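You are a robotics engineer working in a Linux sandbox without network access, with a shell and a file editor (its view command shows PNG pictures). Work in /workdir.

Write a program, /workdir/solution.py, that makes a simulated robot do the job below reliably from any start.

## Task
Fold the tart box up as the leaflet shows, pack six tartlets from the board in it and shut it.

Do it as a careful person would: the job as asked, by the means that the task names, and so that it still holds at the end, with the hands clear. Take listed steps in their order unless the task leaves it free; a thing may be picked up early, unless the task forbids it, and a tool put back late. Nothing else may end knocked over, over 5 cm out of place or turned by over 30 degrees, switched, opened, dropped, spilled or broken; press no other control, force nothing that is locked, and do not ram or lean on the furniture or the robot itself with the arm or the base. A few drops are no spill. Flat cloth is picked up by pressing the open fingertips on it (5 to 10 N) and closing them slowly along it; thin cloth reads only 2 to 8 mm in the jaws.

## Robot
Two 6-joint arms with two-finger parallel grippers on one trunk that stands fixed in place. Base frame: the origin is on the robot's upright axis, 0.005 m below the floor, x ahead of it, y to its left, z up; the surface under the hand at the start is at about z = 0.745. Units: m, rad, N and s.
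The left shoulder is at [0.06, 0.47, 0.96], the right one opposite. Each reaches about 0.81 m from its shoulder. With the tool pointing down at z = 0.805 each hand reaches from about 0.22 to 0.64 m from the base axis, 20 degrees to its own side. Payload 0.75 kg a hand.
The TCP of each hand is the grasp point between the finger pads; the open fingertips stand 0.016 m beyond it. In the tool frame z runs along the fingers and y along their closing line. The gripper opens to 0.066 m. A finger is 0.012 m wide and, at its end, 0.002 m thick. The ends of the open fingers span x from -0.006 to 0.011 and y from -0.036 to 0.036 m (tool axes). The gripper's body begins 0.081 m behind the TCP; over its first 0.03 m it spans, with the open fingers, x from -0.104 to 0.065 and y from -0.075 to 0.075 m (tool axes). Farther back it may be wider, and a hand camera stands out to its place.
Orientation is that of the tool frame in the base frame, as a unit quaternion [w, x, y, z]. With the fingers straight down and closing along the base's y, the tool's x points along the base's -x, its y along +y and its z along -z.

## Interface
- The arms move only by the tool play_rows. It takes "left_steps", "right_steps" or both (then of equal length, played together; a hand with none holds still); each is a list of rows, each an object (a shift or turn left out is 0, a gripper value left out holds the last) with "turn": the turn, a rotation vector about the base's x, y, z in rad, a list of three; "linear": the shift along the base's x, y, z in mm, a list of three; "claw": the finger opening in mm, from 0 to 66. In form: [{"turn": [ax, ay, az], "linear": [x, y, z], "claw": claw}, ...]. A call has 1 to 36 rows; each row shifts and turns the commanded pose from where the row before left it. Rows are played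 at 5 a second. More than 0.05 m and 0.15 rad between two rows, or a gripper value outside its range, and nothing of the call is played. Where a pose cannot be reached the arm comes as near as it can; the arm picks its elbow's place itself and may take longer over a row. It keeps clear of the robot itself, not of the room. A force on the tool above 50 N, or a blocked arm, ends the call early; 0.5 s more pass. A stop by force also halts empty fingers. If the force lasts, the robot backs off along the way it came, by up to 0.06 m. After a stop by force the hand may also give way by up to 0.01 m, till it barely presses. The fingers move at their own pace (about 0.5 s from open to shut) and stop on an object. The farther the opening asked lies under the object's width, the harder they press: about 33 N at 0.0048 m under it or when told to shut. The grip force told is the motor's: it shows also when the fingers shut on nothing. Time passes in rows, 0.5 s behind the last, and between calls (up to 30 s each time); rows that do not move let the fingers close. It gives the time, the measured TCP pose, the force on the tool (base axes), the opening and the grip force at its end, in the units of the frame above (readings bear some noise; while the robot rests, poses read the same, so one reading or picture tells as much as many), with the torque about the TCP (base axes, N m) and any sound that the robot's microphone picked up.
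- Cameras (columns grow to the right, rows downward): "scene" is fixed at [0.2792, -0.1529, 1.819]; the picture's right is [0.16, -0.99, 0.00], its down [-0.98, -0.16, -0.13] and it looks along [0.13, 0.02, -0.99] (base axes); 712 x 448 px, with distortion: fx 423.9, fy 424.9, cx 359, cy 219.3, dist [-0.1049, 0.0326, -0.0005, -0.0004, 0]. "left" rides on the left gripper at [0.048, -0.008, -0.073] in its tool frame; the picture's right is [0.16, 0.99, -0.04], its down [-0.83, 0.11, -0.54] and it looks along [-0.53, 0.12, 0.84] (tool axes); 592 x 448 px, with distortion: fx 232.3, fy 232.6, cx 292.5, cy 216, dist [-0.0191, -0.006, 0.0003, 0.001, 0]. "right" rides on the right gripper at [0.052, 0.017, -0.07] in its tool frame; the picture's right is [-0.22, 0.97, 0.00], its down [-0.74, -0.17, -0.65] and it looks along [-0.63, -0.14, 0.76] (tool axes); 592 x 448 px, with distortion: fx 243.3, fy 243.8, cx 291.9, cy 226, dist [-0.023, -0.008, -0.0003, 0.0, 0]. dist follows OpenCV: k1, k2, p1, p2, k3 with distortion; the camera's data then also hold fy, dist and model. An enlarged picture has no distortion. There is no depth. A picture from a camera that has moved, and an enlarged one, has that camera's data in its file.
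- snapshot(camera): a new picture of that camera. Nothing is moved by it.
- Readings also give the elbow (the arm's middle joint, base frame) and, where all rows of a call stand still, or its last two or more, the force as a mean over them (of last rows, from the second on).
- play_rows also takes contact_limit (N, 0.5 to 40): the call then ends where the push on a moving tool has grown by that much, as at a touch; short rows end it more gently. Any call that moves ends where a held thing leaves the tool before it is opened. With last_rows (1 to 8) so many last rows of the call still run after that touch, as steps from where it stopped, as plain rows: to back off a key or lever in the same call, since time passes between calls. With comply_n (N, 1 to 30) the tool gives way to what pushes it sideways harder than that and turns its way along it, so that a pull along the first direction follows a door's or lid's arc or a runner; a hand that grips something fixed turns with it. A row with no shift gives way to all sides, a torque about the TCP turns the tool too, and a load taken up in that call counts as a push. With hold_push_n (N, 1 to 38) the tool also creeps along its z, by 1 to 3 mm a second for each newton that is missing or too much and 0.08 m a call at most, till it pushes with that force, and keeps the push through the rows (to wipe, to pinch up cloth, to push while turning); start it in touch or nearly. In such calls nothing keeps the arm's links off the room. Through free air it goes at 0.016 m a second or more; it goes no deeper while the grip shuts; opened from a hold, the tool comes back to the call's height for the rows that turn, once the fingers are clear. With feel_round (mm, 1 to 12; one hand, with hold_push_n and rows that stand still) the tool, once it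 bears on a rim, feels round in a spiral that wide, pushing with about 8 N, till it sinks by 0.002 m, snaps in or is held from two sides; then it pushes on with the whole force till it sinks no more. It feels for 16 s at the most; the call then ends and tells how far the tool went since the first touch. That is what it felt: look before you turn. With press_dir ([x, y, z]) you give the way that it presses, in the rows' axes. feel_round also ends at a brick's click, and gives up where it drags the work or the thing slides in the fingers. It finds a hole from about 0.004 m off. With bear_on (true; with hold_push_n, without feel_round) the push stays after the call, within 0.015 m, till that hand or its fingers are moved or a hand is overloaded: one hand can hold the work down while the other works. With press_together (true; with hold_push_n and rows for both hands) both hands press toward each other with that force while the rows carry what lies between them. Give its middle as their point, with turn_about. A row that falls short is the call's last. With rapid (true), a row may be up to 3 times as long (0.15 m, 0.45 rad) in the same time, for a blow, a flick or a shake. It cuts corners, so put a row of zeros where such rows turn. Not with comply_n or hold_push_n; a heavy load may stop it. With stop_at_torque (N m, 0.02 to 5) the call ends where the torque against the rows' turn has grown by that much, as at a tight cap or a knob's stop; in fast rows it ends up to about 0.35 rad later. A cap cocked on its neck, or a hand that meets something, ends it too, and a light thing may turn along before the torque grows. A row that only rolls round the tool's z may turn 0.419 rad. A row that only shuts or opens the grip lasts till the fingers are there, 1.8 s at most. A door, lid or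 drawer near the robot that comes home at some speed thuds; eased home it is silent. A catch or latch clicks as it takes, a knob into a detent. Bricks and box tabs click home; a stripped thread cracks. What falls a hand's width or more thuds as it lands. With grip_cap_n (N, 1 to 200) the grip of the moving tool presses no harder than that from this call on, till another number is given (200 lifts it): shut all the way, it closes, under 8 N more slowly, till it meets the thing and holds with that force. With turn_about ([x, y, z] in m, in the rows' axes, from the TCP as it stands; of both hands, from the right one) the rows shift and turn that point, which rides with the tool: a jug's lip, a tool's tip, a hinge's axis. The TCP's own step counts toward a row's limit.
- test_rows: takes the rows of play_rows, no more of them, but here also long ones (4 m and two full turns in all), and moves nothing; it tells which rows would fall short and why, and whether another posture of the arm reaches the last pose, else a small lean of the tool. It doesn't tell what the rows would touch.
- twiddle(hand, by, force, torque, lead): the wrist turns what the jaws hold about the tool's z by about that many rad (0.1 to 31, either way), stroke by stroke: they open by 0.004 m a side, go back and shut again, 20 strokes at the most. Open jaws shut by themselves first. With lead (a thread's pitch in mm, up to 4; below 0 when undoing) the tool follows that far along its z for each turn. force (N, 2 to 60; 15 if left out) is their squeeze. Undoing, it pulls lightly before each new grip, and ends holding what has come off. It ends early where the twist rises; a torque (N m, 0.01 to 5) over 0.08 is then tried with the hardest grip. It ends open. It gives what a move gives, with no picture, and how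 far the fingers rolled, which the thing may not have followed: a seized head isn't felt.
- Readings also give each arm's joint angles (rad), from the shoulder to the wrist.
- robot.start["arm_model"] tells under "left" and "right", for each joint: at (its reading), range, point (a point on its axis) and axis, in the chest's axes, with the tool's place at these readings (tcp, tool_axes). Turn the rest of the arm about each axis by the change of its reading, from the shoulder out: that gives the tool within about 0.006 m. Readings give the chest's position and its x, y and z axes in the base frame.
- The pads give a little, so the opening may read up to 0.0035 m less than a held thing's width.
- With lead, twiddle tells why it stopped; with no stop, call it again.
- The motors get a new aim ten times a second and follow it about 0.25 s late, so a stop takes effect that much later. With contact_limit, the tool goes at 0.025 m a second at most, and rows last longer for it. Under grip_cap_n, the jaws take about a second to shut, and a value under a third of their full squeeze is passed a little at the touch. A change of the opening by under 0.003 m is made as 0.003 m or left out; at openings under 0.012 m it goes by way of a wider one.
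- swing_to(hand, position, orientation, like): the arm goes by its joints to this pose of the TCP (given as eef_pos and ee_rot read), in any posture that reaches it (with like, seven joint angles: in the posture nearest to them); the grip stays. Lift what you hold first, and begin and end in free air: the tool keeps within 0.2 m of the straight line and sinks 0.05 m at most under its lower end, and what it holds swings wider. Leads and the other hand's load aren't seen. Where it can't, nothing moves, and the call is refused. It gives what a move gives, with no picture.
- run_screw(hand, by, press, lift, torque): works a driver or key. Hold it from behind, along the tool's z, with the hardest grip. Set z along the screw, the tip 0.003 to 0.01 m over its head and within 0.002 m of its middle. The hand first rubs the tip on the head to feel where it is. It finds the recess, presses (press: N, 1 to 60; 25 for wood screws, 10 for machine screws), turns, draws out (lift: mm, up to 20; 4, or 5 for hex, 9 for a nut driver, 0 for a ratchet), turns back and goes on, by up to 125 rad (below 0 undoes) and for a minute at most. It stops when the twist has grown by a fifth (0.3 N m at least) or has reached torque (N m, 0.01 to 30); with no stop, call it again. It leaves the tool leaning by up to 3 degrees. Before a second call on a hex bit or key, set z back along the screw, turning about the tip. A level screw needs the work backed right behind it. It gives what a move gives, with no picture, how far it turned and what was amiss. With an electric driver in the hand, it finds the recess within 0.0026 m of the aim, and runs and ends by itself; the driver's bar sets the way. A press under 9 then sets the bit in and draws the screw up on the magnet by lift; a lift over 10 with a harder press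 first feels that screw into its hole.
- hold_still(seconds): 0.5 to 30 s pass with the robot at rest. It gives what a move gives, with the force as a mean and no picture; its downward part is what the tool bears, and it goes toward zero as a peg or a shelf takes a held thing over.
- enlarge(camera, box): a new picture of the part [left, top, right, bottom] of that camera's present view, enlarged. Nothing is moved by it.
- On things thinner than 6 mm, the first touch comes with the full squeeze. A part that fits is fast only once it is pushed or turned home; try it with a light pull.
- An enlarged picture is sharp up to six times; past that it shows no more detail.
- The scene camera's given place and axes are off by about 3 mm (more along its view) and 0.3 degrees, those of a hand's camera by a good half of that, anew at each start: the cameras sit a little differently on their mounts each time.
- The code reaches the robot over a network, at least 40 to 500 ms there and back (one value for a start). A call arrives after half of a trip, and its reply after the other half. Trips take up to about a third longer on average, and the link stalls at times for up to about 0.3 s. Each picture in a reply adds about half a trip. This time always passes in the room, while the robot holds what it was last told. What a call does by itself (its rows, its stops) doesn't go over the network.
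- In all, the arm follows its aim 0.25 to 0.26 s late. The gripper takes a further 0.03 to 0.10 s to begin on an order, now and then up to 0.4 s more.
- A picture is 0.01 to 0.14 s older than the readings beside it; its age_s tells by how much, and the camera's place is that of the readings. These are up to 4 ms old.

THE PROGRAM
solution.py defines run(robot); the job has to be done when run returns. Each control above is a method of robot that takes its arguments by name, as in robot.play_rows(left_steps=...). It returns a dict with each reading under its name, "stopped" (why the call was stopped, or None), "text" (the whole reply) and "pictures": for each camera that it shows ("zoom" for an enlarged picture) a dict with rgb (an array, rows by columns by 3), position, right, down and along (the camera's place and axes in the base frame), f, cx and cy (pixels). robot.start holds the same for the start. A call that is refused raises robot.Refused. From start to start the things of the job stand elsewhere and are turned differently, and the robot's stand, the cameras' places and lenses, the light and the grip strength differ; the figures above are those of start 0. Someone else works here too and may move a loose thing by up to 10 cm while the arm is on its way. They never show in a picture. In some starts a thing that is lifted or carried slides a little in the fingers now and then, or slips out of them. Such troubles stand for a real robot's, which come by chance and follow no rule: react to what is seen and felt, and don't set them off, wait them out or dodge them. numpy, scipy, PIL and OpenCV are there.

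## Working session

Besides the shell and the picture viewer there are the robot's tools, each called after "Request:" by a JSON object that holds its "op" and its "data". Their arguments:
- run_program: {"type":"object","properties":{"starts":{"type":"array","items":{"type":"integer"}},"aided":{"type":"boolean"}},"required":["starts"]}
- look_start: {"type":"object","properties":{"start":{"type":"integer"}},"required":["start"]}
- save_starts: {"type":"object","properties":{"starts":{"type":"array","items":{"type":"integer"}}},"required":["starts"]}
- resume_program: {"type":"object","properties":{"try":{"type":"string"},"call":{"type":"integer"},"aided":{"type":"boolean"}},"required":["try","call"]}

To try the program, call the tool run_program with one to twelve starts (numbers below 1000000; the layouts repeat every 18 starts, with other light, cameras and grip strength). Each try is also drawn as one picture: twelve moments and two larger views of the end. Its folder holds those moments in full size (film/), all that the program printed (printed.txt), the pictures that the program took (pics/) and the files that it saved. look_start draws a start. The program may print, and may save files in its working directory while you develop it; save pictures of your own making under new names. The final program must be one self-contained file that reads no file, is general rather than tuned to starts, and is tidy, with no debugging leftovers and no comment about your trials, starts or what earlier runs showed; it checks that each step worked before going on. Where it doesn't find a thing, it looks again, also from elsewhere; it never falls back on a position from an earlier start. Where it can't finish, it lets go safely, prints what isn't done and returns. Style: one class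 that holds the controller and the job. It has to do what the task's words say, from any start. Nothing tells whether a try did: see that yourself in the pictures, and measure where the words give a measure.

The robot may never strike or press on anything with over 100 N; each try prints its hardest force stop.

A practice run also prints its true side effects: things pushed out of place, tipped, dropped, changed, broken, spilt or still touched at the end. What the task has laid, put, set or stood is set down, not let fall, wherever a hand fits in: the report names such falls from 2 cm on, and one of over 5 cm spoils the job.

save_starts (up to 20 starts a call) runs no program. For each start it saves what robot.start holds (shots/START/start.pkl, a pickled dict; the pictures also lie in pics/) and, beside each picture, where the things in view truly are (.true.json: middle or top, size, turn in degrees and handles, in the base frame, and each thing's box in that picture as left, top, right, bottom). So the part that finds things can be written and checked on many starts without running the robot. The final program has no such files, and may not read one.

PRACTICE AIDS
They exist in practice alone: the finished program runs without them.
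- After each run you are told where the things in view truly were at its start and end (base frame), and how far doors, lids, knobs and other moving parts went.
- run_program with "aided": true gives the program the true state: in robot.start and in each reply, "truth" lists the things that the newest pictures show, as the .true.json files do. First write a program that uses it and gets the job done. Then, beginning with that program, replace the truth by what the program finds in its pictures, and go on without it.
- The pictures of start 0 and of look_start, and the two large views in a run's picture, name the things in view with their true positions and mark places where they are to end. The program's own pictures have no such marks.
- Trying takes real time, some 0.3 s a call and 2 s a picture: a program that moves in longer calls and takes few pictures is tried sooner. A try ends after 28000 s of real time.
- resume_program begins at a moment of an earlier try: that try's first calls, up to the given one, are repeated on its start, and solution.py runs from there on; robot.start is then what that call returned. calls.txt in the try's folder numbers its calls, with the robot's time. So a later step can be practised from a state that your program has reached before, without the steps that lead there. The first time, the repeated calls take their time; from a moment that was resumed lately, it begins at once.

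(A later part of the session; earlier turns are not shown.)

```bash
cd /workdir && ls && wc -l src/* && cat mk.sh && cat dev/harness.py && cat dev/x1.py
```

```text
__pycache__
dev
fl.sh
last.sh
mk.sh
mont.py
o.sh
old
pics
runs
shots
solution.py
src
src_104
st.sh
start0
  169 src/a_head.py
  121 src/b_vis.py
  391 src/c_ctl.py
  238 src/d_see.py
   80 src/e_plan.py
  141 src/f_flap.py
  166 src/g_front.py
   73 src/h_back.py
  170 src/i_pack.py
   97 src/j_shut.py
   38 src/k_run.py
 1684 total
#!/bin/bash
# usage: mk.sh exp.py [run-number mark]   (dev build; with run+mark embeds the saved state for resume_program)
cd /workdir; cat src/[a-w]_*.py dev/harness.py $1 > solution.py
if [ -n "$2" ]; then python3 - <<P >> solution.py
import zlib,glob,pickle,sys
d=sorted(glob.glob('runs/$2*'))[0]; b=open(d+'/state_$3.pkl','rb').read(); print('STATE=%r'%b); print(d,pickle.loads(zlib.decompress(b))['n'],file=sys.stderr)
P
fi
python3 -m py_compile solution.py


import zlib, pickle, builtins, traceback, time
np.set_printoptions(suppress=True, linewidth=200, precision=1)
_f=open('out.txt','w')
def print(*a): builtins.print(*a,file=_f,flush=True)
_s=lambda a,k=1:'('+' '.join('%.*f'%(k,x) for x in a)+')'
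_n=lambda n:''.join(w[0] for w in n.split())
class Dev(TartBoxJob):
    def __init__(s,robot):
        s.n=0; s.T={}; s.log=[]; s.tips={h:0 for h in HANDS}; s.shown={}; s.t0=None; s.quiet=False; s.looking=None; s.take(robot.start); super().__init__(robot)
    def take(s,r):
        for t in r.get('truth',[]):
            if t['name']!='tartlet': s.T[t['name'].replace('tart box ','')]=t
        N={t['name']:t for t in r.get('truth',[])}
        if 'tart box lid' in N and 'tart box' in N and 'tart box back wall' not in N:
            b=N['tart box']; d=(np.array(N['tart box lid']['pivot'])-b['centre'])*1000@about(Z,b['yaw']); s.T['back wall']=dict(now=bearing((d[1]-86.5,d[2]-b['tilt']*1.5))-b['tilt'])
        if 'truth' in r: s.fresh=[t['name'].replace('tart box ','') for t in r['truth']]; s.tarts=[t for t in r['truth'] if t['name']=='tartlet']
    def call(s,c,**k):
        s.n+=1; r=super().call(c,**k); s.take(r)
        if c!='snapshot' and c!='enlarge':
            extra=[l for l in r['text'].split('\n') if not l.startswith(('time','left_','right_','chest','left joints','right joints','stops so far','head pan'))]
            if extra: print('  !!',[e[:200] for e in extra])
        return r
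    def tbox(s):
        b=s.T['tart box']; t=vec(b['centre'][0]*1000,b['centre'][1]*1000,b['yaw'])
        if s.t0 is None: s.t0=s.box-t
        return t+s.t0
    def truth(s):
        if not s.T: return ''
        d=s.tbox()-s.box; now={'box':(_s(np.r_[d[:2]@about(Z,s.box[2])[:2,:2],d[2]],0) if abs(d).max()>1.6 else '0')+('tilt%g'%s.T['tart box']['tilt'] if s.T['tart box']['tilt'] else '')}
        now.update({_n(n):'%.0f'%(round(t['now'])+0.) for n,t in s.T.items() if 'now' in t})
        o=' '.join('%s=%s'%kv for kv in now.items() if s.shown.get(kv[0],'0')!=kv[1]); s.shown=now; return o
    def sync(s,box=True):
        s.angles.update({n:t['now'] for n,t in s.T.items() if n in s.angles})
        if box: s.box=s.tbox()
    def move(s,left=(),right=(),**k):
        import sys; fr=sys._getframe(1); n=s.n
        while fr.f_code.co_name in ('settle','travel','follow'): fr=fr.f_back
        tag=fr.f_code.co_name; K=SPLIT.get(tag)
        if K and (not len(left) or not len(right)):
            for i in range(0,max(len(left),len(right)),K): s.move1(tag,left[i:i+K],right[i:i+K],**k)
        else: s.move1(tag,left,right,**k)
    def move1(s,tag,left,right,**k):
        n=s.n
        try: super().move(left,right,**k)
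        finally:
            for h,w in zip(HANDS,(left,right)):
                if len(w): SERVO.append((s.n,tag,h,s.joints(h,*s.wanted[h]),s.motors(h),s.heading[h].copy(),s.lead[h].copy(),s.push[h],s.reading[h+'_contact_force']))
            o='%d %s:'%(s.n,tag); c,B=s.box_frame()
            for h,w in zip(HANDS,(left,right)):
                if not len(w):
                    if tag in SPLIT and s.push[h].any(): o+=' %sF%s'%(h[0],_s(s.reading[h+'_contact_force']@B,0))
                    continue
                p,R=s.pose(h); g=s.gap(h); sd=np.sign(w[-1]['tip'][1]); tp=lambda k:_s((p+R@vec(3,k*(g/2+1),16)-c)@B)
                o+=' %s%s%s F%s g%.1f/%.0f'%(h[0].upper(),tp(sd),tp(-sd) if sd else '',_s(s.reading[h+'_contact_force']@B,0),g,s.reading[h+'_grip_force'])+(' z%s y%s'%(_s(R[:,2]@B,2),_s(R[:,1]@B,2)) if tag in SPLIT else '')
            if s.n>n and not s.quiet and tag not in QUIET: print(o,s.truth())
    def picture(s,camera,reply=None):
        p=super().picture(camera,reply)
        if reply is not s.robot.start: s.log.append(dict(n=s.n,pic={k:v for k,v in p.items() if k not in('smooth','rgb')},png=cv2.imencode('.png',p['rgb'])[1],state=s.state(),look=s.looking,motors={h:s.motors(h) for h in HANDS},gaps={h:s.gap(h) for h in HANDS}))
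        return p
    def state(s): return pickle.loads(pickle.dumps({k:v for k,v in s.__dict__.items() if k not in('overview','robot','log','reading','heights','room','support','board')}))
    def close_up(s,*a):
        p=super().close_up(*a)
        if s.looking and AIDED: s.sync(False)
        return p
    def look(s,*a,**k):
        b=s.box.copy(); an=dict(s.angles); s.looking=(s.n,a,k)
        if AIDED: s.sync(False)
        try: r=super().look(*a,**k)
        finally: s.looking=None
        d=s.box-b
        print('%d look'%s.n,_s(np.r_[d[:2]@about(Z,b[2])[:2,:2],d[2]],0),' '.join('%s~%.0f'%(_n(n),s.angles[n]) for n in dict(a[0] if a else ())),'%d/%d'%s.counts,s.truth())
        if AIDED:
            s.sync(False); d=s.tbox()-s.box
            if abs(d).max()>4: s.sync()
        return r
    def find_blank(s):
        super().find_blank()
        if s.T: s.t0=None; s.tbox()
    def mark(s,name): open('state_%s.pkl'%name,'wb').write(zlib.compress(pickle.dumps({**s.state(),**{k:np.minimum(s.__dict__[k],250).astype(s.__dict__[k].dtype).round() for k in ('heights','room','support','board') if k in s.__dict__},'stage':name}))); print('== mark',name,s.n,'t=%.0f'%s.reading['time'])
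SERVO=[]; SPLIT={}
QUIET={'calibrate','park','hover','hold_down','approach','lift_off','carry','release_box','hold_box','transfer','bring','hover','bend','crease','fold_front_ear','seat_far_ear','fold_back_ears','raise_back_wall'}
STATE=None; AIDED=True
def run(robot):
    g=Dev(robot)
    if STATE: g.__dict__.update(pickle.loads(zlib.decompress(STATE))); g.take(robot.start); g.overview=g.picture('scene')
    try: exp(g)
    except Trouble as e: print('TROUBLE',e,[f.name for f in traceback.extract_tb(e.__traceback__)])
    except Exception: print(traceback.format_exc()[-700:])
    finally: g.mark('end'); pickle.dump(g.log,open('log.pkl','wb')); pickle.dump(SERVO,open('servo.pkl','wb'))
AIDED=False
QUIET|={'tuck_lid_flap','lower_lid','let_go','roll_front_wall'}
NAMES='cal sides ears front back packed shut'.split()
def exp(g):
    if not STATE: g.wake(*HANDS)
    k=NAMES.index({'be':'front','flat':'front'}.get(g.stage,g.stage))+1 if STATE else 0
    for n,(what,f) in list(zip(NAMES,g.steps()))[k:]:
        if not g.attempt(what,f): print('Not done',n); return
        g.mark(n)
```

```bash
cd /workdir && cat src/a_head.py src/c_ctl.py src/e_plan.py
```

```text
"""Fold the tart box, pack six tartlets in it and shut it."""
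import re

import cv2
import numpy as np
from scipy.spatial.transform import Rotation


def vec(*values):
    return np.array(values, float)


def unit(v):
    v = np.asarray(v, float)
    return v / (np.linalg.norm(v, axis=-1, keepdims=True) + 1e-12)


def sin(degrees):
    return np.sin(np.radians(degrees))


def cos(degrees):
    return np.cos(np.radians(degrees))


def bearing(v):
    return np.degrees(np.arctan2(v[1], v[0]))


def turn(rotation_vector):
    return cv2.Rodrigues(np.asarray(rotation_vector, float))[0]


def about(axis, degrees):
    return turn(np.radians(degrees) * np.asarray(axis, float))


def rotvec(matrix):
    return Rotation.from_matrix(matrix).as_rotvec()


def tool_axes(along, closing):
    """The tool's orientation from the way its fingers point and the line they close on."""
    z = unit(along)
    y = unit(closing - z * (closing @ z))
    return np.c_[np.cross(y, z), y, z]


X, Y, Z = np.eye(3)
HANDS = ("left", "right")

# The arms. All lengths in this program are in mm.
SHOULDER = {"left": vec(60, 470, 960), "right": vec(60, -470, 960)}
JOINT_SIGN = {"left": vec(-1, 1, 1, -1, 1, -1), "right": np.ones(6)}
UPPER_ARM, FOREARM, HAND, ELBOW_CRANK = 305.85, 300.0, 199.8, 0.196
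JOINT_LOW = vec(-3.054, -1.815, 0.26, -3.054, 0.26, -3.054)      # elbow and wrist stay short of straight
JOINT_HIGH = vec(3.054, 1.22, 3.106, 3.054, 2.199, 3.054)
JOINT_GIVE = 0.05                                               # how far past these a joint may stray
JOINT_STICTION = vec(3.8, 12.5, 8.5, 3, 2.5, 5) / 1000          # rad
JOINT_STIFFNESS = vec(90, 235, 220, 70, 130, 25) * 1000         # N mm / rad


def forward(hand, q):
    """The TCP's place and axes, and the Jacobian of its place and turn."""
    swivel = turn(Z * q[0])
    elbow = SHOULDER[hand] + swivel @ turn(Y * (q[1] + ELBOW_CRANK)) @ Z * UPPER_ARM
    forearm = swivel @ turn(Y * (q[1] + q[2])) @ turn(Z * q[3])
    wrist = elbow + forearm[:, 2] * FOREARM
    axes = forearm @ turn(Y * q[4]) @ turn(Z * q[5])
    tcp = wrist + axes[:, 2] * HAND
    spins = np.array([Z, swivel[:, 1], swivel[:, 1], forearm[:, 2], forearm[:, 1], axes[:, 2]])
    pivots = np.array([SHOULDER[hand], SHOULDER[hand], elbow, wrist, wrist, wrist])
    return tcp, axes, spins, pivots


def inverse(hand, tcp, axes):
    """The joint angles for a TCP pose, or None beyond the arm's length."""
    wrist = tcp - axes[:, 2] * HAND - SHOULDER[hand]
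    c = (wrist @ wrist - UPPER_ARM ** 2 - FOREARM ** 2) / (2 * UPPER_ARM * FOREARM)
    if abs(c) > 1:
        return None
    bend = np.arccos(c)
    swivel = np.arctan2(wrist[1], wrist[0])
    lift = np.arctan2(np.hypot(*wrist[:2]), wrist[2]) - np.arctan2(FOREARM * np.sin(bend), UPPER_ARM + FOREARM * c)
    m = (turn(Z * swivel) @ turn(Y * (lift + bend))).T @ axes
    return vec(swivel, lift - ELBOW_CRANK, bend + ELBOW_CRANK, np.arctan2(m[1, 2], m[0, 2]),
               np.arccos(np.clip(m[2, 2], -1, 1)), np.arctan2(m[2, 1], -m[2, 0]))


# The blank, laid flat: x runs across it, y from the front wall to the lid, and the origin is under the
# middle of the base. Each panel: its parent, the way out over its crease, the crease's distance, its corners.
CARD = 3.2


def strip(near_half, near, far_half, far):
    return [(-near_half, near), (near_half, near), (far_half, far), (-far_half, far)]


PANELS = {
    "base": (None, Y, 0, strip(96.5, -86.5, 96.5, 86.5)),
    "front wall": ("base", -Y, 86.5, strip(98.1, -86.5, 98.1, -133.5)),
    "wall top": ("front wall", -Y, 133.5, strip(93.8, -133.5, 93.5, -140.5)),
    "inner wall": ("wall top", -Y, 140.5, strip(93.5, -140.5, 90.8, -185.3)),
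    "back wall": ("base", Y, 86.5, strip(96.6, 86.5, 96.6, 134.3)),
    "lid": ("back wall", Y, 134.3, strip(92.7, 134.3, 92.7, 297)),
    "lid flap": ("lid", Y, 297, strip(87.6, 297, 75.3, 336)),
}
SIDES = {-1: "left", 1: "right"}
for _sign, _side in SIDES.items():
    for _name, _parent, _out, _crease, _corners in (
            ("side", "base", X * _sign, 96.5, [(96.5, -83.5), (143.7, -83.5), (143.7, 83.5), (96.5, 83.5)]),
            ("front ear", _side + " side", -Y, 83.3, [(100.3, -83.3), (100.3, -143), (131.4, -143), (141.7, -123.2), (141.7, -83.3)]),
            ("back ear", _side + " side", Y, 83.3, [(100.3, 83.3), (100.3, 138), (131.5, 138), (141.7, 117.8), (141.7, 83.3)]),
            ("tab", "inner wall", -Y, 185.3, [(35.5, -185.3), (38, -188.3), (68.5, -188.3), (71, -185.3)]),
            ("lid wing", "lid", X * _sign, 92.7, [(92.7, 138), (107, 146.7), (115, 155), (123.3, 167.5), (131.3, 183.5),
                                                 (131.3, 275), (92.7, 290.5)])):
        PANELS[_side + " " + _name] = (_parent, _out, _crease, [(x * _sign, y) for x, y in _corners])
LID_ANGLES = {"back wall": 3, "lid": 6, "lid flap": 8}
LID_SHUT, LID_SPRUNG = (90, 90, 90), (53, 52, 55)
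SIDE_WALLS = ("left side", "right side")
FRONT_STEPS = SIDE_WALLS + ("left front ear", "right front ear", "front")
CREASES = [name for name in PANELS if name != "base" and not name.endswith("tab")]


def rest_angle(folded):
    """What is left of a fold when the card has sprung back."""
    return 0.63 * (folded - 12)


def on_lid(above, span):
    """A fingertip's y and z on the lid, `span` from its crease, when it is `above` degrees from shut."""
    return vec(86.5, 49.4) + span * vec(-cos(above), sin(above)) + 2.6 * vec(sin(above), cos(above))


def on_lid_flap(above, folded):
    return on_lid(above, 162.7) - on_lid(above, 0) + on_lid(above - folded, 26)


def panel_frames(angles):
    """For each panel, the turn and shift that take it from the flat blank to the box with these crease angles."""
    frames = {"base": (np.eye(3), np.zeros(3))}
    for name, (parent, out, crease, _) in list(PANELS.items())[1:]:
        axes, shift = frames[parent]
        if angles.get(name):
            fold, pivot = about(vec(out[1], -out[0], 0), angles[name]), out * crease + Z * CARD / 2
            axes, shift = axes @ fold, shift + axes @ (pivot - fold @ pivot)
        frames[name] = axes, shift
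    return frames


def panel_edges(corners):
    """Start, end and outward normal of each edge of a convex panel, halfway through the card."""
    start = np.c_[corners, np.full(len(corners), CARD / 2)]
    end = np.roll(start, -1, 0)
    out = unit(np.cross(end - start, Z))
    return start, end, out * np.sign(((start - start.mean(0)) * out).sum(1))[:, None]


def rim_points(spacing=4.0):
    """Points along all panels' edges: panel number, place and outward normal."""
    found = []
    for number, panel in enumerate(PANELS.values()):
        for a, b, out in zip(*panel_edges(panel[3])):
            count = int(np.linalg.norm(b - a) / spacing) - 1
            found += [(number, a + (b - a) * (k + 1) / (count + 1), out) for k in range(count)]
    return [np.array(column) for column in zip(*found)]


RIM_PANEL, RIM_POINT, RIM_OUT = rim_points()


class Trouble(Exception):
    """A step did not go as it should."""


def gravity_sag(hand, q):
    """How far each joint gives under the arm's weight."""
    _, axes, spins, pivots = forward(hand, q)
    links = (unit(pivots[2] - pivots[1]), unit(pivots[3] - pivots[2]), axes[:, 2])
    gives = (vec(0, 13, 0, 0, 0, 0), vec(0, 9, 10, 0, 0, 0), vec(0, 3, 3, 6, 6, 0))
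    return (sum(spins @ np.cross(link, -Z) * give for link, give in zip(links, gives)) + vec(0, 0, 3, 0, 2, 0)) / 1000


def waypoint(at, axes, claw, finger=0, gap=None, push=(0, 0, 0), speed=20.0):
    """A fingertip (finger -1 or 1, 0 for midway) at a place, pushing with a force, reached at `speed` mm a row."""
    tip = vec(3, finger * ((claw if gap is None else gap) / 2 + 1), 16)
    return dict(tcp=at - axes @ tip, axes=axes, tip=tip, claw=float(claw), push=np.asarray(push, float), speed=speed)


def backed(point, by, claw):
    return dict(point, tcp=point["tcp"] - point["axes"][:, 2] * by, claw=claw, push=np.zeros(3), speed=20.0)


def shifted(point, by, **changes):
    return dict(point, tcp=point["tcp"] + by, **changes)


def taking(point, opening):
    """The way in to pinch something at a waypoint."""
    return [backed(point, 50, opening), backed(point, 0, opening)] + [backed(point, 0, 0)] * 4


def leaving(point):
    """The way to ease a pinch and draw back."""
    return [backed(point, 0, claw) for claw in (0, 8, 14, 24, 24)] + [backed(point, 45, 24)]


def pinching(way, opening):
    return taking(way[0], opening) + way + leaving(way[-1])


BOARD, TARTLET_HEIGHT, TARTLET_RADIUS, FILLING_RADIUS = 12.0, 22.0, 25.0, 19.8
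FILLING_FIT = 0.63      # a round shape that fits worse is no tartlet
TARTLET_GRIP = 44.0     # the opening at which the fingers hold a tartlet without denting it
CARRY_HEIGHT = 64.0     # of a tartlet's foot, which just clears the walls
SEATS = np.array([(x, y, CARD) for x in (0, 56, -56) for y in (-31, 33)])
PLINTH_EDGE, PLINTH_TOP = 181.0, 875.0
BEYOND_REACH = 1000.0
HARDEST_PUSH = 41.0     # N, as the motors feel it
HAND_HULL = np.array([(x, y, z) for x, half, z in ((3, 36, 16), (-18, 22, -38), (24, 22, -38), (-25, 70, -75), (25, 70, -75), (-25, 70, -115),
                                                   (25, 70, -115), (-115, 25, -100), (-115, 25, -145), (50, 25, -70), (-30, 35, -200), (30, 35, -200))
                      for y in (-half, half)], float)
HAND_BALLS = np.array([(3, 0, 0, 20), (0, -25, -45, 35), (0, 25, -45, 35), (0, -55, -95, 32), (0, 0, -95, 35), (0, 55, -95, 32),
                       (-85, 0, -122, 38), (57, 0, -78, 28), (0, 0, -150, 48), (0, 0, -200, 48)], float)
PARKING_SWIVELS = {"left": (47, -85), "right": (-25, -55, 85)}
WORK_AREA = np.array([(230, -380), (680, 560)], float)
LANE = (300.0, 410.0)
ARM_ERRORS = vec(*[2.5] * 6, 8, 8, 8, 1.5, 1.5, 1.5, 0.2, 0.2, 0.2)
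CELL = 4.0
GRID = np.dstack(np.meshgrid(np.arange(60, 900, CELL), np.arange(-600, 1000, CELL), indexing="ij"))


def on_grid(image, places):
    cells = np.clip(np.round((places[..., :2] - GRID[0, 0]) / CELL).astype(int), 0, np.array(image.shape[:2]) - 1)
    return image[cells[..., 0], cells[..., 1]]


def depth_in(mask):
    return CELL * cv2.distanceTransform(mask.astype(np.uint8), cv2.DIST_L2, 5)


def on_boxes(boxes, x, y):
    """Where a point of the box lies on the table, for each of several places of the box."""
    c, s = cos(boxes[:, 2]), sin(boxes[:, 2])
    return boxes[:, :2] + np.c_[x * c - y * s, x * s + y * c]


def finger_room(point, posts):
    """How far the fingers are from upright posts (x, y, top, radius)."""
    skin = np.array([(3 + (5.5 + 0.39 * up) * across, side * (point["claw"] / 2 + 2 + 0.36 * up), 16 - up)
                     for up in (0, 7, 14, 26, 38, 50) for across in (-1, 0, 1) for side in (-1, 1)])
    away = (point["tcp"] + skin @ point["axes"].T)[:, None] - posts[:, :3]
    return np.maximum(np.linalg.norm(away[..., :2], axis=2) - posts[:, 3], away[..., 2]).min()


def hand_balls(way):
    return np.array([point["tcp"] + HAND_BALLS[:, :3] @ point["axes"].T for point in way])


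def room_between(left, right):
    return (np.linalg.norm(left[:, None, :, None] - right[None, :, None], axis=-1) - HAND_BALLS[:, 3:] - HAND_BALLS[:, 3]).min()


class TartBoxJob:
    def __init__(self, robot):
        self.robot = robot
        self.reading = robot.start
        self.errors = {hand: np.zeros(15) for hand in HANDS}    # joint zeros, base shift, camera shift and turn
        self.commanded = {hand: self.read_pose(hand) for hand in HANDS}
        self.wanted = {hand: self.pose(hand) for hand in HANDS}
        self.claw = {hand: None for hand in HANDS}
        self.push = {hand: np.zeros(3) for hand in HANDS}
        self.lead = {hand: np.outer((1, -1), JOINT_STICTION) for hand in HANDS}    # of the command, going up and down
        self.heading = {hand: np.zeros(6) for hand in HANDS}
        self.vigour = dict.fromkeys(HANDS, 1.0)                 # the share of a wanted push that is given
        self.clicks = 0
        self.table = 745.0
        self.overview = self.picture("scene", robot.start)
        self.parking = {hand: self.parking_place(hand) for hand in HANDS}
        self.box = np.zeros(3)                                  # x, y, yaw
        self.angles = dict.fromkeys(CREASES, 0.0)
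        self.heights = np.zeros(GRID.shape[:2])                 # of what else stands on the table
        self.support = self.board = np.zeros(GRID.shape[:2], np.uint8)
        self.filled = np.zeros(len(SEATS), bool)

    # ---- Arms

    def call(self, control, **arguments):
        reply = getattr(self.robot, control)(**arguments)
        if "left_eef_pos" in reply:
            self.reading = reply
            self.clicks += "".join(re.findall("heard.*", reply["text"])).count("click")
        return reply

    def read_pose(self, hand):
        w, x, y, z = self.reading[hand + "_ee_rot"]
        return np.array(self.reading[hand + "_eef_pos"]) * 1000, Rotation.from_quat([x, y, z, w]).as_matrix()

    def motors(self, hand):
        coarse = np.delete(self.reading[hand + "_joint angles"], 2) * JOINT_SIGN[hand]
        fine = inverse(hand, *self.read_pose(hand))
        return fine if fine is not None and abs(fine - coarse).max() < 0.02 else coarse

    def pose(self, hand, motors=None, errors=None):
        """Where the TCP truly is."""
        errors = self.errors[hand] if errors is None else errors
        tcp, axes = forward(hand, (self.motors(hand) if motors is None else motors) + np.radians(errors[:6]))[:2]
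        return tcp + errors[6:9], axes

    def lag(self, hand):
        """How far the hand is short of where it is wanted, in the box's axes."""
        return (self.wanted[hand][0] - self.pose(hand)[0]) @ self.box_frame()[1]

    def gap(self, hand):
        return float(np.clip(self.reading[hand + "_finger_gap"] * 1000, 0, 66))

    def tip_height(self, hand, finger=0):
        tcp, axes = self.pose(hand)
        return (tcp + axes @ vec(3, finger * (self.gap(hand) / 2 + 1), 16))[2] - self.table

    def joints(self, hand, tcp, axes, margin=0.0):
        """The motor angles that truly give this pose, or None where the arm can't take it."""
        q = inverse(hand, tcp - self.errors[hand][6:9], axes)
        if q is None:
            return None
        q = q - np.radians(self.errors[hand][:6])
        return q if (q > JOINT_LOW + margin).all() and (q < JOINT_HIGH - margin).all() else None

    def shortfall(self, hand, point, margin=0.0):
        """How much too near the plinth or the things on the table the hand comes at a waypoint."""
        q = self.joints(hand, point["tcp"], point["axes"], margin)
        if q is None:
            return BEYOND_REACH
        tcp, axes = self.command(hand, q, point["push"])
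        hull = point["tcp"] + HAND_HULL @ point["axes"].T
        both = np.r_[hull, tcp + HAND_HULL @ axes.T]
        plinth = np.minimum(PLINTH_EDGE + 40 * margin - both[:, 0], PLINTH_TOP - both[:, 2])
        things = self.table + 5 + 60 * margin + on_grid(self.heights, hull[2:]) - hull[2:, 2]
< truncated lines 339-400 >
...elf.wanted[hand], self.push[hand]
        q = self.joints(hand, tcp, axes, -JOINT_GIVE)
        steps = [(self.motors(hand) if q is None else q, self.claw[hand], push)]
        for point in way:
            begin, q0 = tcp + axes @ point["tip"], steps[-1][0]
            shift, spin = point["tcp"] + point["axes"] @ point["tip"] - begin, rotvec(point["axes"] @ axes.T)
            q1 = self.joints(hand, point["tcp"], point["axes"], -JOINT_GIVE)
            if q1 is None:
                raise Trouble(f"the {hand} arm can't reach there")
            if point["speed"]:
                count = int(max(np.linalg.norm(shift) / point["speed"], np.linalg.norm(spin) / 0.1)) + 1
            else:
                count = int(max(np.linalg.norm(shift) / 40, np.linalg.norm(spin) / 0.13, abs(q1 - q0).max() / 0.18)) + 1
            eased = point is way[-1] and np.linalg.norm(shift) > 8 * count
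            for part in np.r_[1:count, [count - 0.4, count - 0.1] if eased else [], count] / count:
                now = turn(spin * part) @ axes
                q = self.joints(hand, begin + shift * part - now @ point["tip"], now, -JOINT_GIVE) if point["speed"] else q0 + (q1 - q0) * part
                if q is None or abs(q - steps[-1][0]).max() > 1:
                    raise Trouble(f"the {hand} arm can't follow that way")
                steps.append((q, point["claw"], push + (point["push"] - push) * part))
            tcp, axes, push = point["tcp"], point["axes"], point["push"]
        return steps

    def move(self, left=(), right=(), carrying=False, **options):
        """Take one hand or both through waypoints."""
        ways = {hand: list(way) for hand, way in zip(HANDS, (left, right)) if len(way)}
        paths = {hand: self.path(hand, way) for hand, way in ways.items()}
        tracks = {hand: [] for hand in ways}
        for hand, path in paths.items():
            if path[-1][1] != path[-2][1]:
                path.append(path[-1])
            # The fingers answer a row sooner than the arm does, so they are told a row later.
            for (q_before, claw, _), (q, _, push) in zip(path, path[1:]):
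                self.heading[hand] = np.clip(self.heading[hand] + (q - q_before) / 0.002, -1, 1)
                tracks[hand].append((*self.command(hand, q, push), claw))
            last = ways[hand][-1]
            self.wanted[hand], self.push[hand] = (last["tcp"], last["axes"]), last["push"]
        commands = [{hand: track[min(k, len(track) - 1)] for hand, track in tracks.items()} for k in range(max(map(len, tracks.values()), default=0))]
        stops = 0
        while commands:
            commands, why = self.play(commands, options)
            stops += bool(why)
            # Card that parts from a finger while it is being folded stops a call too; the fold then goes on.
            if why and (carrying or stops > 4 or "left the tool" not in why):
                for hand in ways:
                    self.wanted[hand], self.push[hand] = self.pose(hand), np.zeros(3)
                    self.vigour[hand] *= 0.85 if "force" in why else 1
                raise Trouble(why)
        for hand in ways:
            felt = np.linalg.norm(self.reading[hand + "_contact_force"])
            self.vigour[hand] = max(self.vigour[hand] * min((HARDEST_PUSH - 5) / (felt + 0.1), 1), 0.7)

    def settle(self, hand, way, within=1.5, **options):
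        """Move through free air, then nudge the joints that friction has left off their aim."""
        for _ in range(4):
            self.move(**{hand: way}, **options)
            off = self.joints(hand, *self.wanted[hand], -JOINT_GIVE) - self.motors(hand)
            heading, usual = self.heading[hand], np.outer((1, -1), JOINT_STICTION)
            learnt = np.array([heading == 1, heading == -1]) * off * np.where(off * heading > 0, 0.7, 0.4)
            self.lead[hand] = np.clip(self.lead[hand] + learnt, usual - 0.012, usual + 0.012)
            if np.linalg.norm(self.pose(hand)[0] - self.wanted[hand][0]) < within:
                return
            self.heading[hand], way = np.where(abs(off) > 0.001, np.sign(off), 0), way[-1:]

    def here(self, hand):
        tcp, axes = self.wanted[hand]
        return waypoint(tcp + axes @ vec(3, 0, 16), axes, self.gap(hand) if self.claw[hand] is None else self.claw[hand])

    def aloft(self, hand, point):
        """The waypoint raised clear of the box and the plinth, and drawn towards the shoulder as far as the arm needs it."""
        top = self.table + max(place_points(panel_frames(self.angles), RIM_PANEL, RIM_POINT)[:, 2].max(), 50)
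        hull = point["tcp"] + HAND_HULL @ point["axes"].T
        tcp = point["tcp"] + Z * max((np.maximum(top, PLINTH_TOP * (hull[:, 0] < PLINTH_EDGE + 10)) + 35 - hull[:, 2]).max(), 0)
        for back in range(0, 100, 8):
            nearer = tcp + unit((SHOULDER[hand] - tcp + HAND * point["axes"][:, 2]) * (1, 1, 0)) * back
            q = self.joints(hand, nearer, point["axes"])
            if q is not None and q[2] > JOINT_LOW[2] + 0.1:
                return dict(point, tcp=nearer, push=np.zeros(3), speed=0)
        return dict(point, speed=0)

    def route(self, hand, point):
        """The way to a waypoint over everything that lies on the table."""
        ends = [self.aloft(hand, self.here(hand)), self.aloft(hand, point)]
        first, last = (self.joints(hand, end["tcp"], end["axes"]) for end in ends)
        if first is None or last is None:
            return [ends[1], dict(point, speed=0)]
        middle = np.linspace(first, last, int(abs(last - first).max() / 0.7) + 2)
        # The arm swivels in that half of the way in which it is drawn in.
        middle[:, 0] = np.interp(np.linspace(0, 2, len(middle)) - (last[2] > first[2]), (0, 1), (first[0], last[0]))
        middle = [self.pose(hand, q) for q in middle[1:-1]]
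        return [ends[0], *(self.aloft(hand, dict(ends[1], tcp=tcp, axes=axes)) for tcp, axes in middle), ends[1], dict(point, speed=0)]

    def travel(self, hand, point):
        self.move(**{hand: self.route(hand, point) + [point]})

    def approach(self, hand, way, within=2.5):
        """Come to rest at the second waypoint of a way, by way of the first."""
        self.lead[hand] = np.outer((1, -1), JOINT_STICTION)
        self.settle(hand, self.route(hand, way[0]) + [dict(way[1], speed=20)], within, grip_cap_n=200)

    def follow(self, hand, way, within=2.5):
        self.approach(hand, way, within)
        self.move(**{hand: way[2:]})

    def parking_place(self, hand):
        """Where the arm waits without hiding the work from the scene camera."""
        def out_of_view(point):
            tcp, _, _, pivots = forward(hand, self.joints(hand, point["tcp"], point["axes"]))
            arm, eye = np.r_[np.linspace(pivots[2], pivots[3], 4), np.linspace(pivots[3], tcp, 4)], self.camera(self.overview)[0]
            shadow, nearness = self.shadow(arm)[:, :2], (eye[2] - arm[:, 2]) / (eye[2] - self.table)
            return min((np.maximum(WORK_AREA[0] - shadow, shadow - WORK_AREA[1]).max(1) * nearness).min(), 70)

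        swivels = [about(Z, degrees) for degrees in PARKING_SWIVELS[hand]]
        return max((waypoint(SHOULDER[hand] + swivel @ vec(250, 0, 20), swivel @ tool_axes(-Z, Y), 66) for swivel in swivels), key=out_of_view)

    def park(self, *hands):
        self.move(**{hand: self.route(hand, self.parking[hand]) for hand in hands if not self.is_parked(hand)})

    def is_parked(self, hand):
        return np.linalg.norm(self.wanted[hand][0] - self.parking[hand]["tcp"]) < 1

    def hover(self, hand, place, closings, height):
        """Hold the open hand over a place, for its camera to see it."""
        ahead = unit((place - SHOULDER[hand]) * (1, 1, 0))
        alongs = [ahead * sin(lean) - Z * cos(lean) for lean in range(0, 51, 10)]
        self.travel(hand, min((waypoint(place - along * height, tool_axes(along, closing), 66, speed=0) for along in alongs for closing in closings),
                              key=lambda point: self.effort(hand, [point])))

    def let_go(self):
        """Open each hand, draw it back the way it points, and park it."""
        for hand in HANDS:
            for _ in range(3):
                self.wanted[hand] = self.pose(hand)
                way = [backed(self.here(hand), by, min(self.gap(hand) + wider, 66))
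                       for by, wider in ((0, 6), (0, 12), (0, 24), (0, 24), (20, 24), (45, 24))]
                try:
                    self.move(**{hand: [point for point in way if self.shortfall(hand, point) < BEYOND_REACH]})
                    self.park(hand)
                    break
                except Trouble as trouble:
                    print(f"The {hand} hand is held up: {trouble}")

    def wake(self, *loose):
        """Give both arms known commanded poses, which a stop resets. The loose hands stay where they are; others keep their aim."""
        def swing(hand):
            tcp, axes = self.commanded[hand]
            x, y, z, w = Rotation.from_matrix(axes).as_quat()
            try:
                return not self.call("swing_to", hand=hand, position=list(tcp / 1000), orientation=[w, x, y, z],
                                     like=list(self.reading[hand + "_joint angles"]))["stopped"]
            except self.robot.Refused:
                print("REFUSED", hand)  # DEV
                self.commanded[hand] = self.read_pose(hand)
                return True

        for hand in loose:
            self.heading[hand], self.claw[hand] = np.zeros(6), None
            self.commanded[hand] = self.command(hand, self.motors(hand), np.zeros(3))
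        for _ in range(3):
            if all(map(swing, HANDS)):
                return

    # ---- Where on the table the box is worked on

    def map_table(self, picture):
        """Note the table's top, the board, and what else stands about."""
        def cleaned(mask):
            mask = cv2.morphologyEx(mask.astype(np.uint8), cv2.MORPH_OPEN, np.ones((3, 3)))
            return cv2.morphologyEx(mask, cv2.MORPH_CLOSE, np.ones((9, 9)))

        def filled(cells):
            return cv2.fillConvexPoly(np.zeros(GRID.shape[:2], np.uint8), cv2.convexHull(np.round(cells).astype(np.int32)), 1)

        def largest(mask):
            outlines = cv2.findContours(cleaned(mask), cv2.RETR_EXTERNAL, cv2.CHAIN_APPROX_SIMPLE)[0]
            if not outlines:
                raise Trouble("the table or the board is not to be seen")
            return filled(max(outlines, key=cv2.contourArea))

        view, (table, white) = self.top_view(picture), self.table_and_card(picture)
        own = filled((np.r_[self.box_outline(), self.shadow(self.box_outline())][:, :2] - GRID[0, 0])[:, ::-1] / CELL)
        self.support = largest(table | own)
        self.board = largest(np.where(own, self.board, self.support & (view[..., 0] > 1.35 * view[..., 2] + 5) & ~table & ~white))
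        tall = cleaned(white & self.support & (1 - cv2.dilate(own | self.board, np.ones((5, 5)))))
        self.heights = np.minimum(tall * 6 + 1.9 * depth_in(tall), 270) + self.board * BOARD

    def room(self, places):
        """How far some places are from the things on the table."""
        return on_grid(depth_in(self.heights == 0) - depth_in(self.heights > 0), places)

    def clearance(self, boxes):
        """How far the box, as it is now, would be from other things at each of these places."""
        outline = place_points(panel_frames(self.angles), RIM_PANEL, RIM_POINT)[:, :2].astype(np.float32)
        corners = cv2.convexHull(outline)[:, 0]
        points = [a + (b - a) * part for a, b in zip(corners, np.roll(corners, 1, 0)) for part in np.arange(0, 1, 25 / np.linalg.norm(b - a))]
        points += [(0, y) for y in range(-80, 260, 40)]
        return np.min([self.room(on_boxes(boxes, *point)) for point in points], 0)

    def work_place(self, step, *later):
        """The best place for the box for a step of the job, and if may be for later ones; where it lies, if that will do."""
        boxes = np.stack(np.meshgrid(np.arange(300, 460, 4), np.arange(-60, 400, 4), np.arange(-20, 21, 2.5)), -1).reshape(-1, 3)
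        boxes = np.r_[[self.box], boxes]

        def beyond(hand, reach, x, y):
            return np.linalg.norm(on_boxes(boxes, x, y) - SHOULDER[hand][:2] - self.errors[hand][6:8], axis=1) - reach

        def too_near(x, *ys):
            return 2 * (PLINTH_EDGE + self.errors["left"][6] + 25 - np.max([on_boxes(boxes, x, y)[:, 0] for y in ys], 0))

        def too_low(x, y, height):
            return (on_grid(self.heights, on_boxes(boxes, x, y)) - height) / 2

        def off_table(x, y):
            return 50 - 50 * on_grid(self.support, on_boxes(boxes, x, y))

        shortfalls = {
            "left side": [too_near(-189, -45, 45), beyond("left", 550, 100, 0)],
            "right side": [too_near(-125, 0), beyond("left", 550, 110, 0), too_low(185, 0, 90)],
            "left front ear": [too_near(-184, -126), beyond("left", 560, -60, -126), 0.5 * beyond("right", 690, 50, -170)],
            "right front ear": [beyond("left", 552, 100, -126), 5 * beyond("left", 565, 100, -126), too_low(195, -100, 90)],
            "front": [too_near(-170, 45), 12 - self.room(on_boxes(boxes, -68, -215)), 0.5 * beyond("right", 700, -68, -66),
                      2 * beyond("right", 745, -68, -66), beyond("left", 560, 96, 0), too_low(170, 0, 100)],
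            "back": [too_near(-184, 121), 0.5 * beyond("right", 670, -96, -46), beyond("left", 550, 100, 0), too_low(192, 100, 105)],
            "right lid wing": [too_near(-90, 290), beyond("left", 530, 130, 230)],
            "left lid wing": [too_near(-174, 205, 250), beyond("left", 530, 130, 230), off_table(-85, 260)],
            "packing": [too_near(-172, -110), too_near(-90, 336), 0.1 * beyond("right", 570, 56, 32), beyond("left", 560, -96, 45), beyond("left", 620, 0, -16)],
        }
        general = [2 * (16 - self.clearance(boxes)), off_table(-85, -80), off_table(-85, 80)]
        cost = (np.maximum(shortfalls[step] + general, 0) ** 2).sum(0) + 0.3 * (boxes[:, 2] ** 2 + np.linalg.norm(boxes - self.box, axis=1))
        if cost[0] < cost.min() + 100:
            return self.box
        cost += sum(0.1 * (np.maximum(shortfalls[name], 0) ** 2).sum(0) for name in later) + 1000 * (cost > cost.min() + 50)
        return boxes[cost.argmin()]

    def slide_way(self, goal):
        """The places through which the box gets to the goal with the most room to spare."""
        count = int(max(np.linalg.norm((goal - self.box)[:2]) / 12, abs(goal - self.box)[2] / 2.5)) + 2
        bows = [vec(x, y, 0) for x in range(-60, 61, 20) for y in range(-60, 61, 20)]
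        ways = np.linspace(self.box, goal, count) + np.array([np.outer(sin(np.linspace(0, 180, count)), bow) for bow in bows])
        squeeze = np.maximum(20 - self.clearance(ways.reshape(-1, 3)), 0).reshape(len(bows), -1)
        return ways[((squeeze ** 2).mean(1) + 0.3 * np.linalg.norm(bows, axis=1)).argmin()]
```

```bash
cd /workdir && sed -n 165,235p src/c_ctl.py; cat dev/marg.py; cat dev/dry.py | head -60
```

```text
        tcp, axes = self.command(hand, q, point["push"])
        hull = point["tcp"] + HAND_HULL @ point["axes"].T
        both = np.r_[hull, tcp + HAND_HULL @ axes.T]
        plinth = np.minimum(PLINTH_EDGE + 40 * margin - both[:, 0], PLINTH_TOP - both[:, 2])
        things = self.table + 5 + 60 * margin + on_grid(self.heights, hull[2:]) - hull[2:, 2]
        return max(plinth.max(), things.max() / 3, 0.0)

    def can_reach(self, hand, point, margin=0.15):
        return not self.shortfall(hand, point, margin)

    def effort(self, hand, way):
        """How awkward a way is: out of reach, near the arm's limits, much leaning, or much turning of the wrist."""
        shortfall = max(self.shortfall(hand, point) for point in way)
        if shortfall == BEYOND_REACH:
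            return 20 * BEYOND_REACH
        swings = abs(np.diff([self.motors(hand)] + [self.joints(hand, point["tcp"], point["axes"]) for point in way], axis=0))
        if (swings[1:] > 1.5).any():
            return 10 * BEYOND_REACH
        tight = not all(self.can_reach(hand, point) for point in way)
        lean = sum(np.hypot(*point["axes"][:2, 2]) for point in (way[0], way[-1]))
        return 100 * bool(shortfall) + 20 * (shortfall + tight + lean) + 3 * swings[0].max()

    def best_ways(self, keep_clear=(), **choices):
        """Of several ways for one hand or both: those of least effort that keep the hands apart."""
        ways = [choices.get(hand) or [[dict(tcp=self.wanted[hand][0], axes=self.wanted[hand][1], push=self.push[hand])]] for hand in HANDS]
        cost = np.add.outer(*([self.effort(hand, way) for way in own] for hand, own in zip(HANDS, ways)))
        room = np.array([[room_between(left, right) for right in map(hand_balls, ways[1])]
                         for left in (hand_balls([*way, *keep_clear]) for way in ways[0])])
        best = np.unravel_index((cost + np.interp(room, (-100, 0, 25, 70), (3000, 110, 22, 0))).argmin(), cost.shape)
        if cost[best] > 100 or room[best] < 10: print("plan", round(cost[best]), round(room[best]))  # DEV
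        chosen = [own[k] for hand, own, k in zip(HANDS, ways, best) if hand in choices]
        return chosen if len(chosen) > 1 else chosen[0]

    def command(self, hand, q, push):
        """The pose to command so that the joints come to q, allowing for their sag, their friction and the push wanted."""
        lead = (self.lead[hand] * (1 + np.outer((1, -1), self.heading[hand]))).mean(0)
        if push.any():
            tcp, _, spins, pivots = forward(hand, q)
            levers, force = np.cross(spins, tcp - pivots), np.linalg.norm(push)
            friction = np.linalg.solve(np.c_[levers, spins], lead * JOINT_STIFFNESS)[:3] @ push / force
            lead = lead + levers @ push * np.clip((HARDEST_PUSH - friction) / force, 0.5, 1) * self.vigour[hand] / JOINT_STIFFNESS
        return forward(hand, np.clip(q - gravity_sag(hand, q) + lead, JOINT_LOW + 0.01, JOINT_HIGH - 0.03))[:2]

    def play(self, commands, options):
        """Play as many of the commands (for each hand: place, axes, opening) as one call takes. Returns the rest, and why it stopped."""
        rows, done = {hand + "_steps": [] for hand in commands[0]}, []
        for number, command in enumerate(commands):
            steps = {hand: (tcp - self.commanded[hand][0], rotvec(axes @ self.commanded[hand][1].T)) for hand, (tcp, axes, _) in command.items()}
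            count = int(max(max(np.linalg.norm(shift) / 49, np.linalg.norm(spin) / 0.148) for shift, spin in steps.values())) + 1
            if len(done) + count > 36:
                break
            for hand, (tcp, axes, claw) in command.items():
                row = {"linear": list(steps[hand][0] / count), "turn": list(steps[hand][1] / count)}
                rows[hand + "_steps"] += [row if claw in (None, self.claw[hand]) else dict(row, claw=claw)] + [row] * (count - 1)
                self.commanded[hand], self.claw[hand] = (tcp, axes), claw
            done += [number] * count
        reply = self.call("play_rows", **rows, **options)
        if reply["stopped"] or "out of reach" in reply["text"]:
            self.wake(*commands[0])
        if not reply["stopped"]:
            return commands[done[-1] + 1:], None
        row = re.search(r"stopped in row (\d+)", reply["text"])
        return commands[done[:int(row[1]) if row else None][-1]:], reply["stopped"]

    def path(self, hand, way):
        """Joint angles, opening and push, row by row. A waypoint with no speed is reached by the joints' own way."""
        (tcp, axes), push = self.wanted[hand], self.push[hand]
        q = self.joints(hand, tcp, axes, -JOINT_GIVE)
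        steps = [(self.motors(hand) if q is None else q, self.claw[hand], push)]
        for point in way:
            begin, q0 = tcp + axes @ point["tip"], steps[-1][0]
# margins of the hand's hull over tartlets, per move
exec(open('/workdir/dev/dry.py').read().split("if __name__")[0])
G['print']=lambda *a:None
def mv(s,left=(),right=(),**k):
    fr=sys._getframe(1)
    while fr.f_code.co_name in('settle','travel','follow','approach','park'): fr=fr.f_back
    for h,w in zip(HANDS,(left,right)):
        for p in w:
            H=p['tcp']+HAND_HULL[2:]@p['axes'].T; hh=on_grid(s.heights,H); m=H[:,2]-s.table-hh; i=m.argmin(); key=fr.f_code.co_name[-10:]+h[0]
            if m[i]<M.get(key,(12,))[0]: M[key]=(round(m[i]),round(hh[i]),HAND_HULL[2+i,[0,2]].astype(int).tolist(),round(np.degrees(np.arccos(-p['axes'][2,2]))))
    TartBoxJob.move(s,left,right,**k)
Dry.move=mv
for run in sys.argv[1:]:
    g=make(run); M={}
    for n,f in g.steps()[1:5]: f()
    print(run,M)
# dry run of solution.py on parked pictures of runs: python3 dev/dry.py 067_start3 ...   (reach / room only)
import os,pickle,sys,time; os.chdir('/tmp'); G={}; exec(compile(open('/workdir/solution.py').read(),'/workdir/solution.py','exec'),G); globals().update({k:v for k,v in G.items() if k!='print'})
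G['print']=lambda *a:print(*a) if a[0] in('goal','plan') else None
class Dry(Dev):
    def pose(s,h,*a,**k): return s.wanted[h] if hasattr(s,'wanted') and not a else super().pose(h,*a,**k)
    def motors(s,h):
        q=s.joints(h,*s.wanted[h]) if hasattr(s,'wanted') else None
        return super().motors(h) if q is None else q
    def gap(s,h): return s.claw[h] or 50
    def play(s,c,o):
        for h in c[-1]: s.claw[h]=c[-1][h][2]
        s.rows+=len(c)+5; s.clicks+=1; return [],None
    def move(s,left=(),right=(),**k):
        fr=sys._getframe(1)
        while fr.f_code.co_name in('settle','travel','follow','approach','park'): fr=fr.f_back
        tag='%s:%d'%(fr.f_code.co_name,fr.f_lineno)
        W=[list(w) or [s.here(h)] for h,w in zip(HANDS,(left,right))]
        r=room_between(*map(hand_balls,W)); bad=['%s%d/%d'%(h[0],i,len(w)) for h,w in zip(HANDS,(left,right)) for i,p in enumerate(w) if not s.can_reach(h,p,0)]
        if (r<5 or bad) and tag!=getattr(s,'ltag',0): s.ltag=tag; print('  ',tag,'room %.0f'%r,*bad[:6])
        TartBoxJob.move(s,left,right,**k)
    def call(s,*a,**k): return s.reading
    see_tartlets=lambda s,*a:[]
    edge_angle=lambda s,p,n,f:s.angles[n]
    look=lambda s,*a:[0,0]
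    lid_is_shut=lambda s:True
    close_up=sync=mark=wake=lambda s,*a,**k:None
def make(run):
    class R: start=pickle.load(open('/workdir/shots/%d/start.pkl'%(int(run.split('start')[1])%18),'rb'))
    R.start['left_grip_force']=10
    L=pickle.load(open('/workdir/runs/%s/log.pkl'%run,'rb')); g=Dry(R); g.rows=0; st=[e for e in L if e['look']][0]['state']
    for k in('box','table','errors'): setattr(g,k,st[k])
    p=dict(L[0]['pic']); p['rgb']=cv2.imdecode(L[0]['png'],1); p['smooth']=cv2.GaussianBlur(p['rgb'].astype(np.float32),(0,0),.7)
    g.overview=p; g.parking={h:g.parking_place(h) for h in HANDS}; g.park(*HANDS); g.map_table(p)
    for t in L[0]['state']['tarts']: g.heights[np.linalg.norm(GRID-np.array(t['centre'][:2])*1000-st['t0'][:2],axis=2)<35]=34
    return g
def at_mark(run,m):
    g=make(run); st=pickle.loads(zlib.decompress(open(f'/workdir/runs/{run}/state_{m}.pkl','rb').read()))
    for k in ('box','table','errors','angles','heights','support','board'): setattr(g,k,st[k])
    g.wanted={h:(g.parking[h]['tcp'],g.parking[h]['axes']) for h in HANDS}
    return g
if __name__=='__main__':
  for run in sys.argv[1:]:
    print(run); g=make(run); t=time.time()
    try:
        for n,f in g.steps()[1:]: 'pack' in n or f()
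        print('dry ok, cpu %.0f s, sim %.0f s'%(time.time()-t,g.rows/5))
    except Trouble as e: print('TROUBLE',e,['%s:%d'%(f.name,f.lineno) for f in traceback.extract_tb(e.__traceback__)])
```

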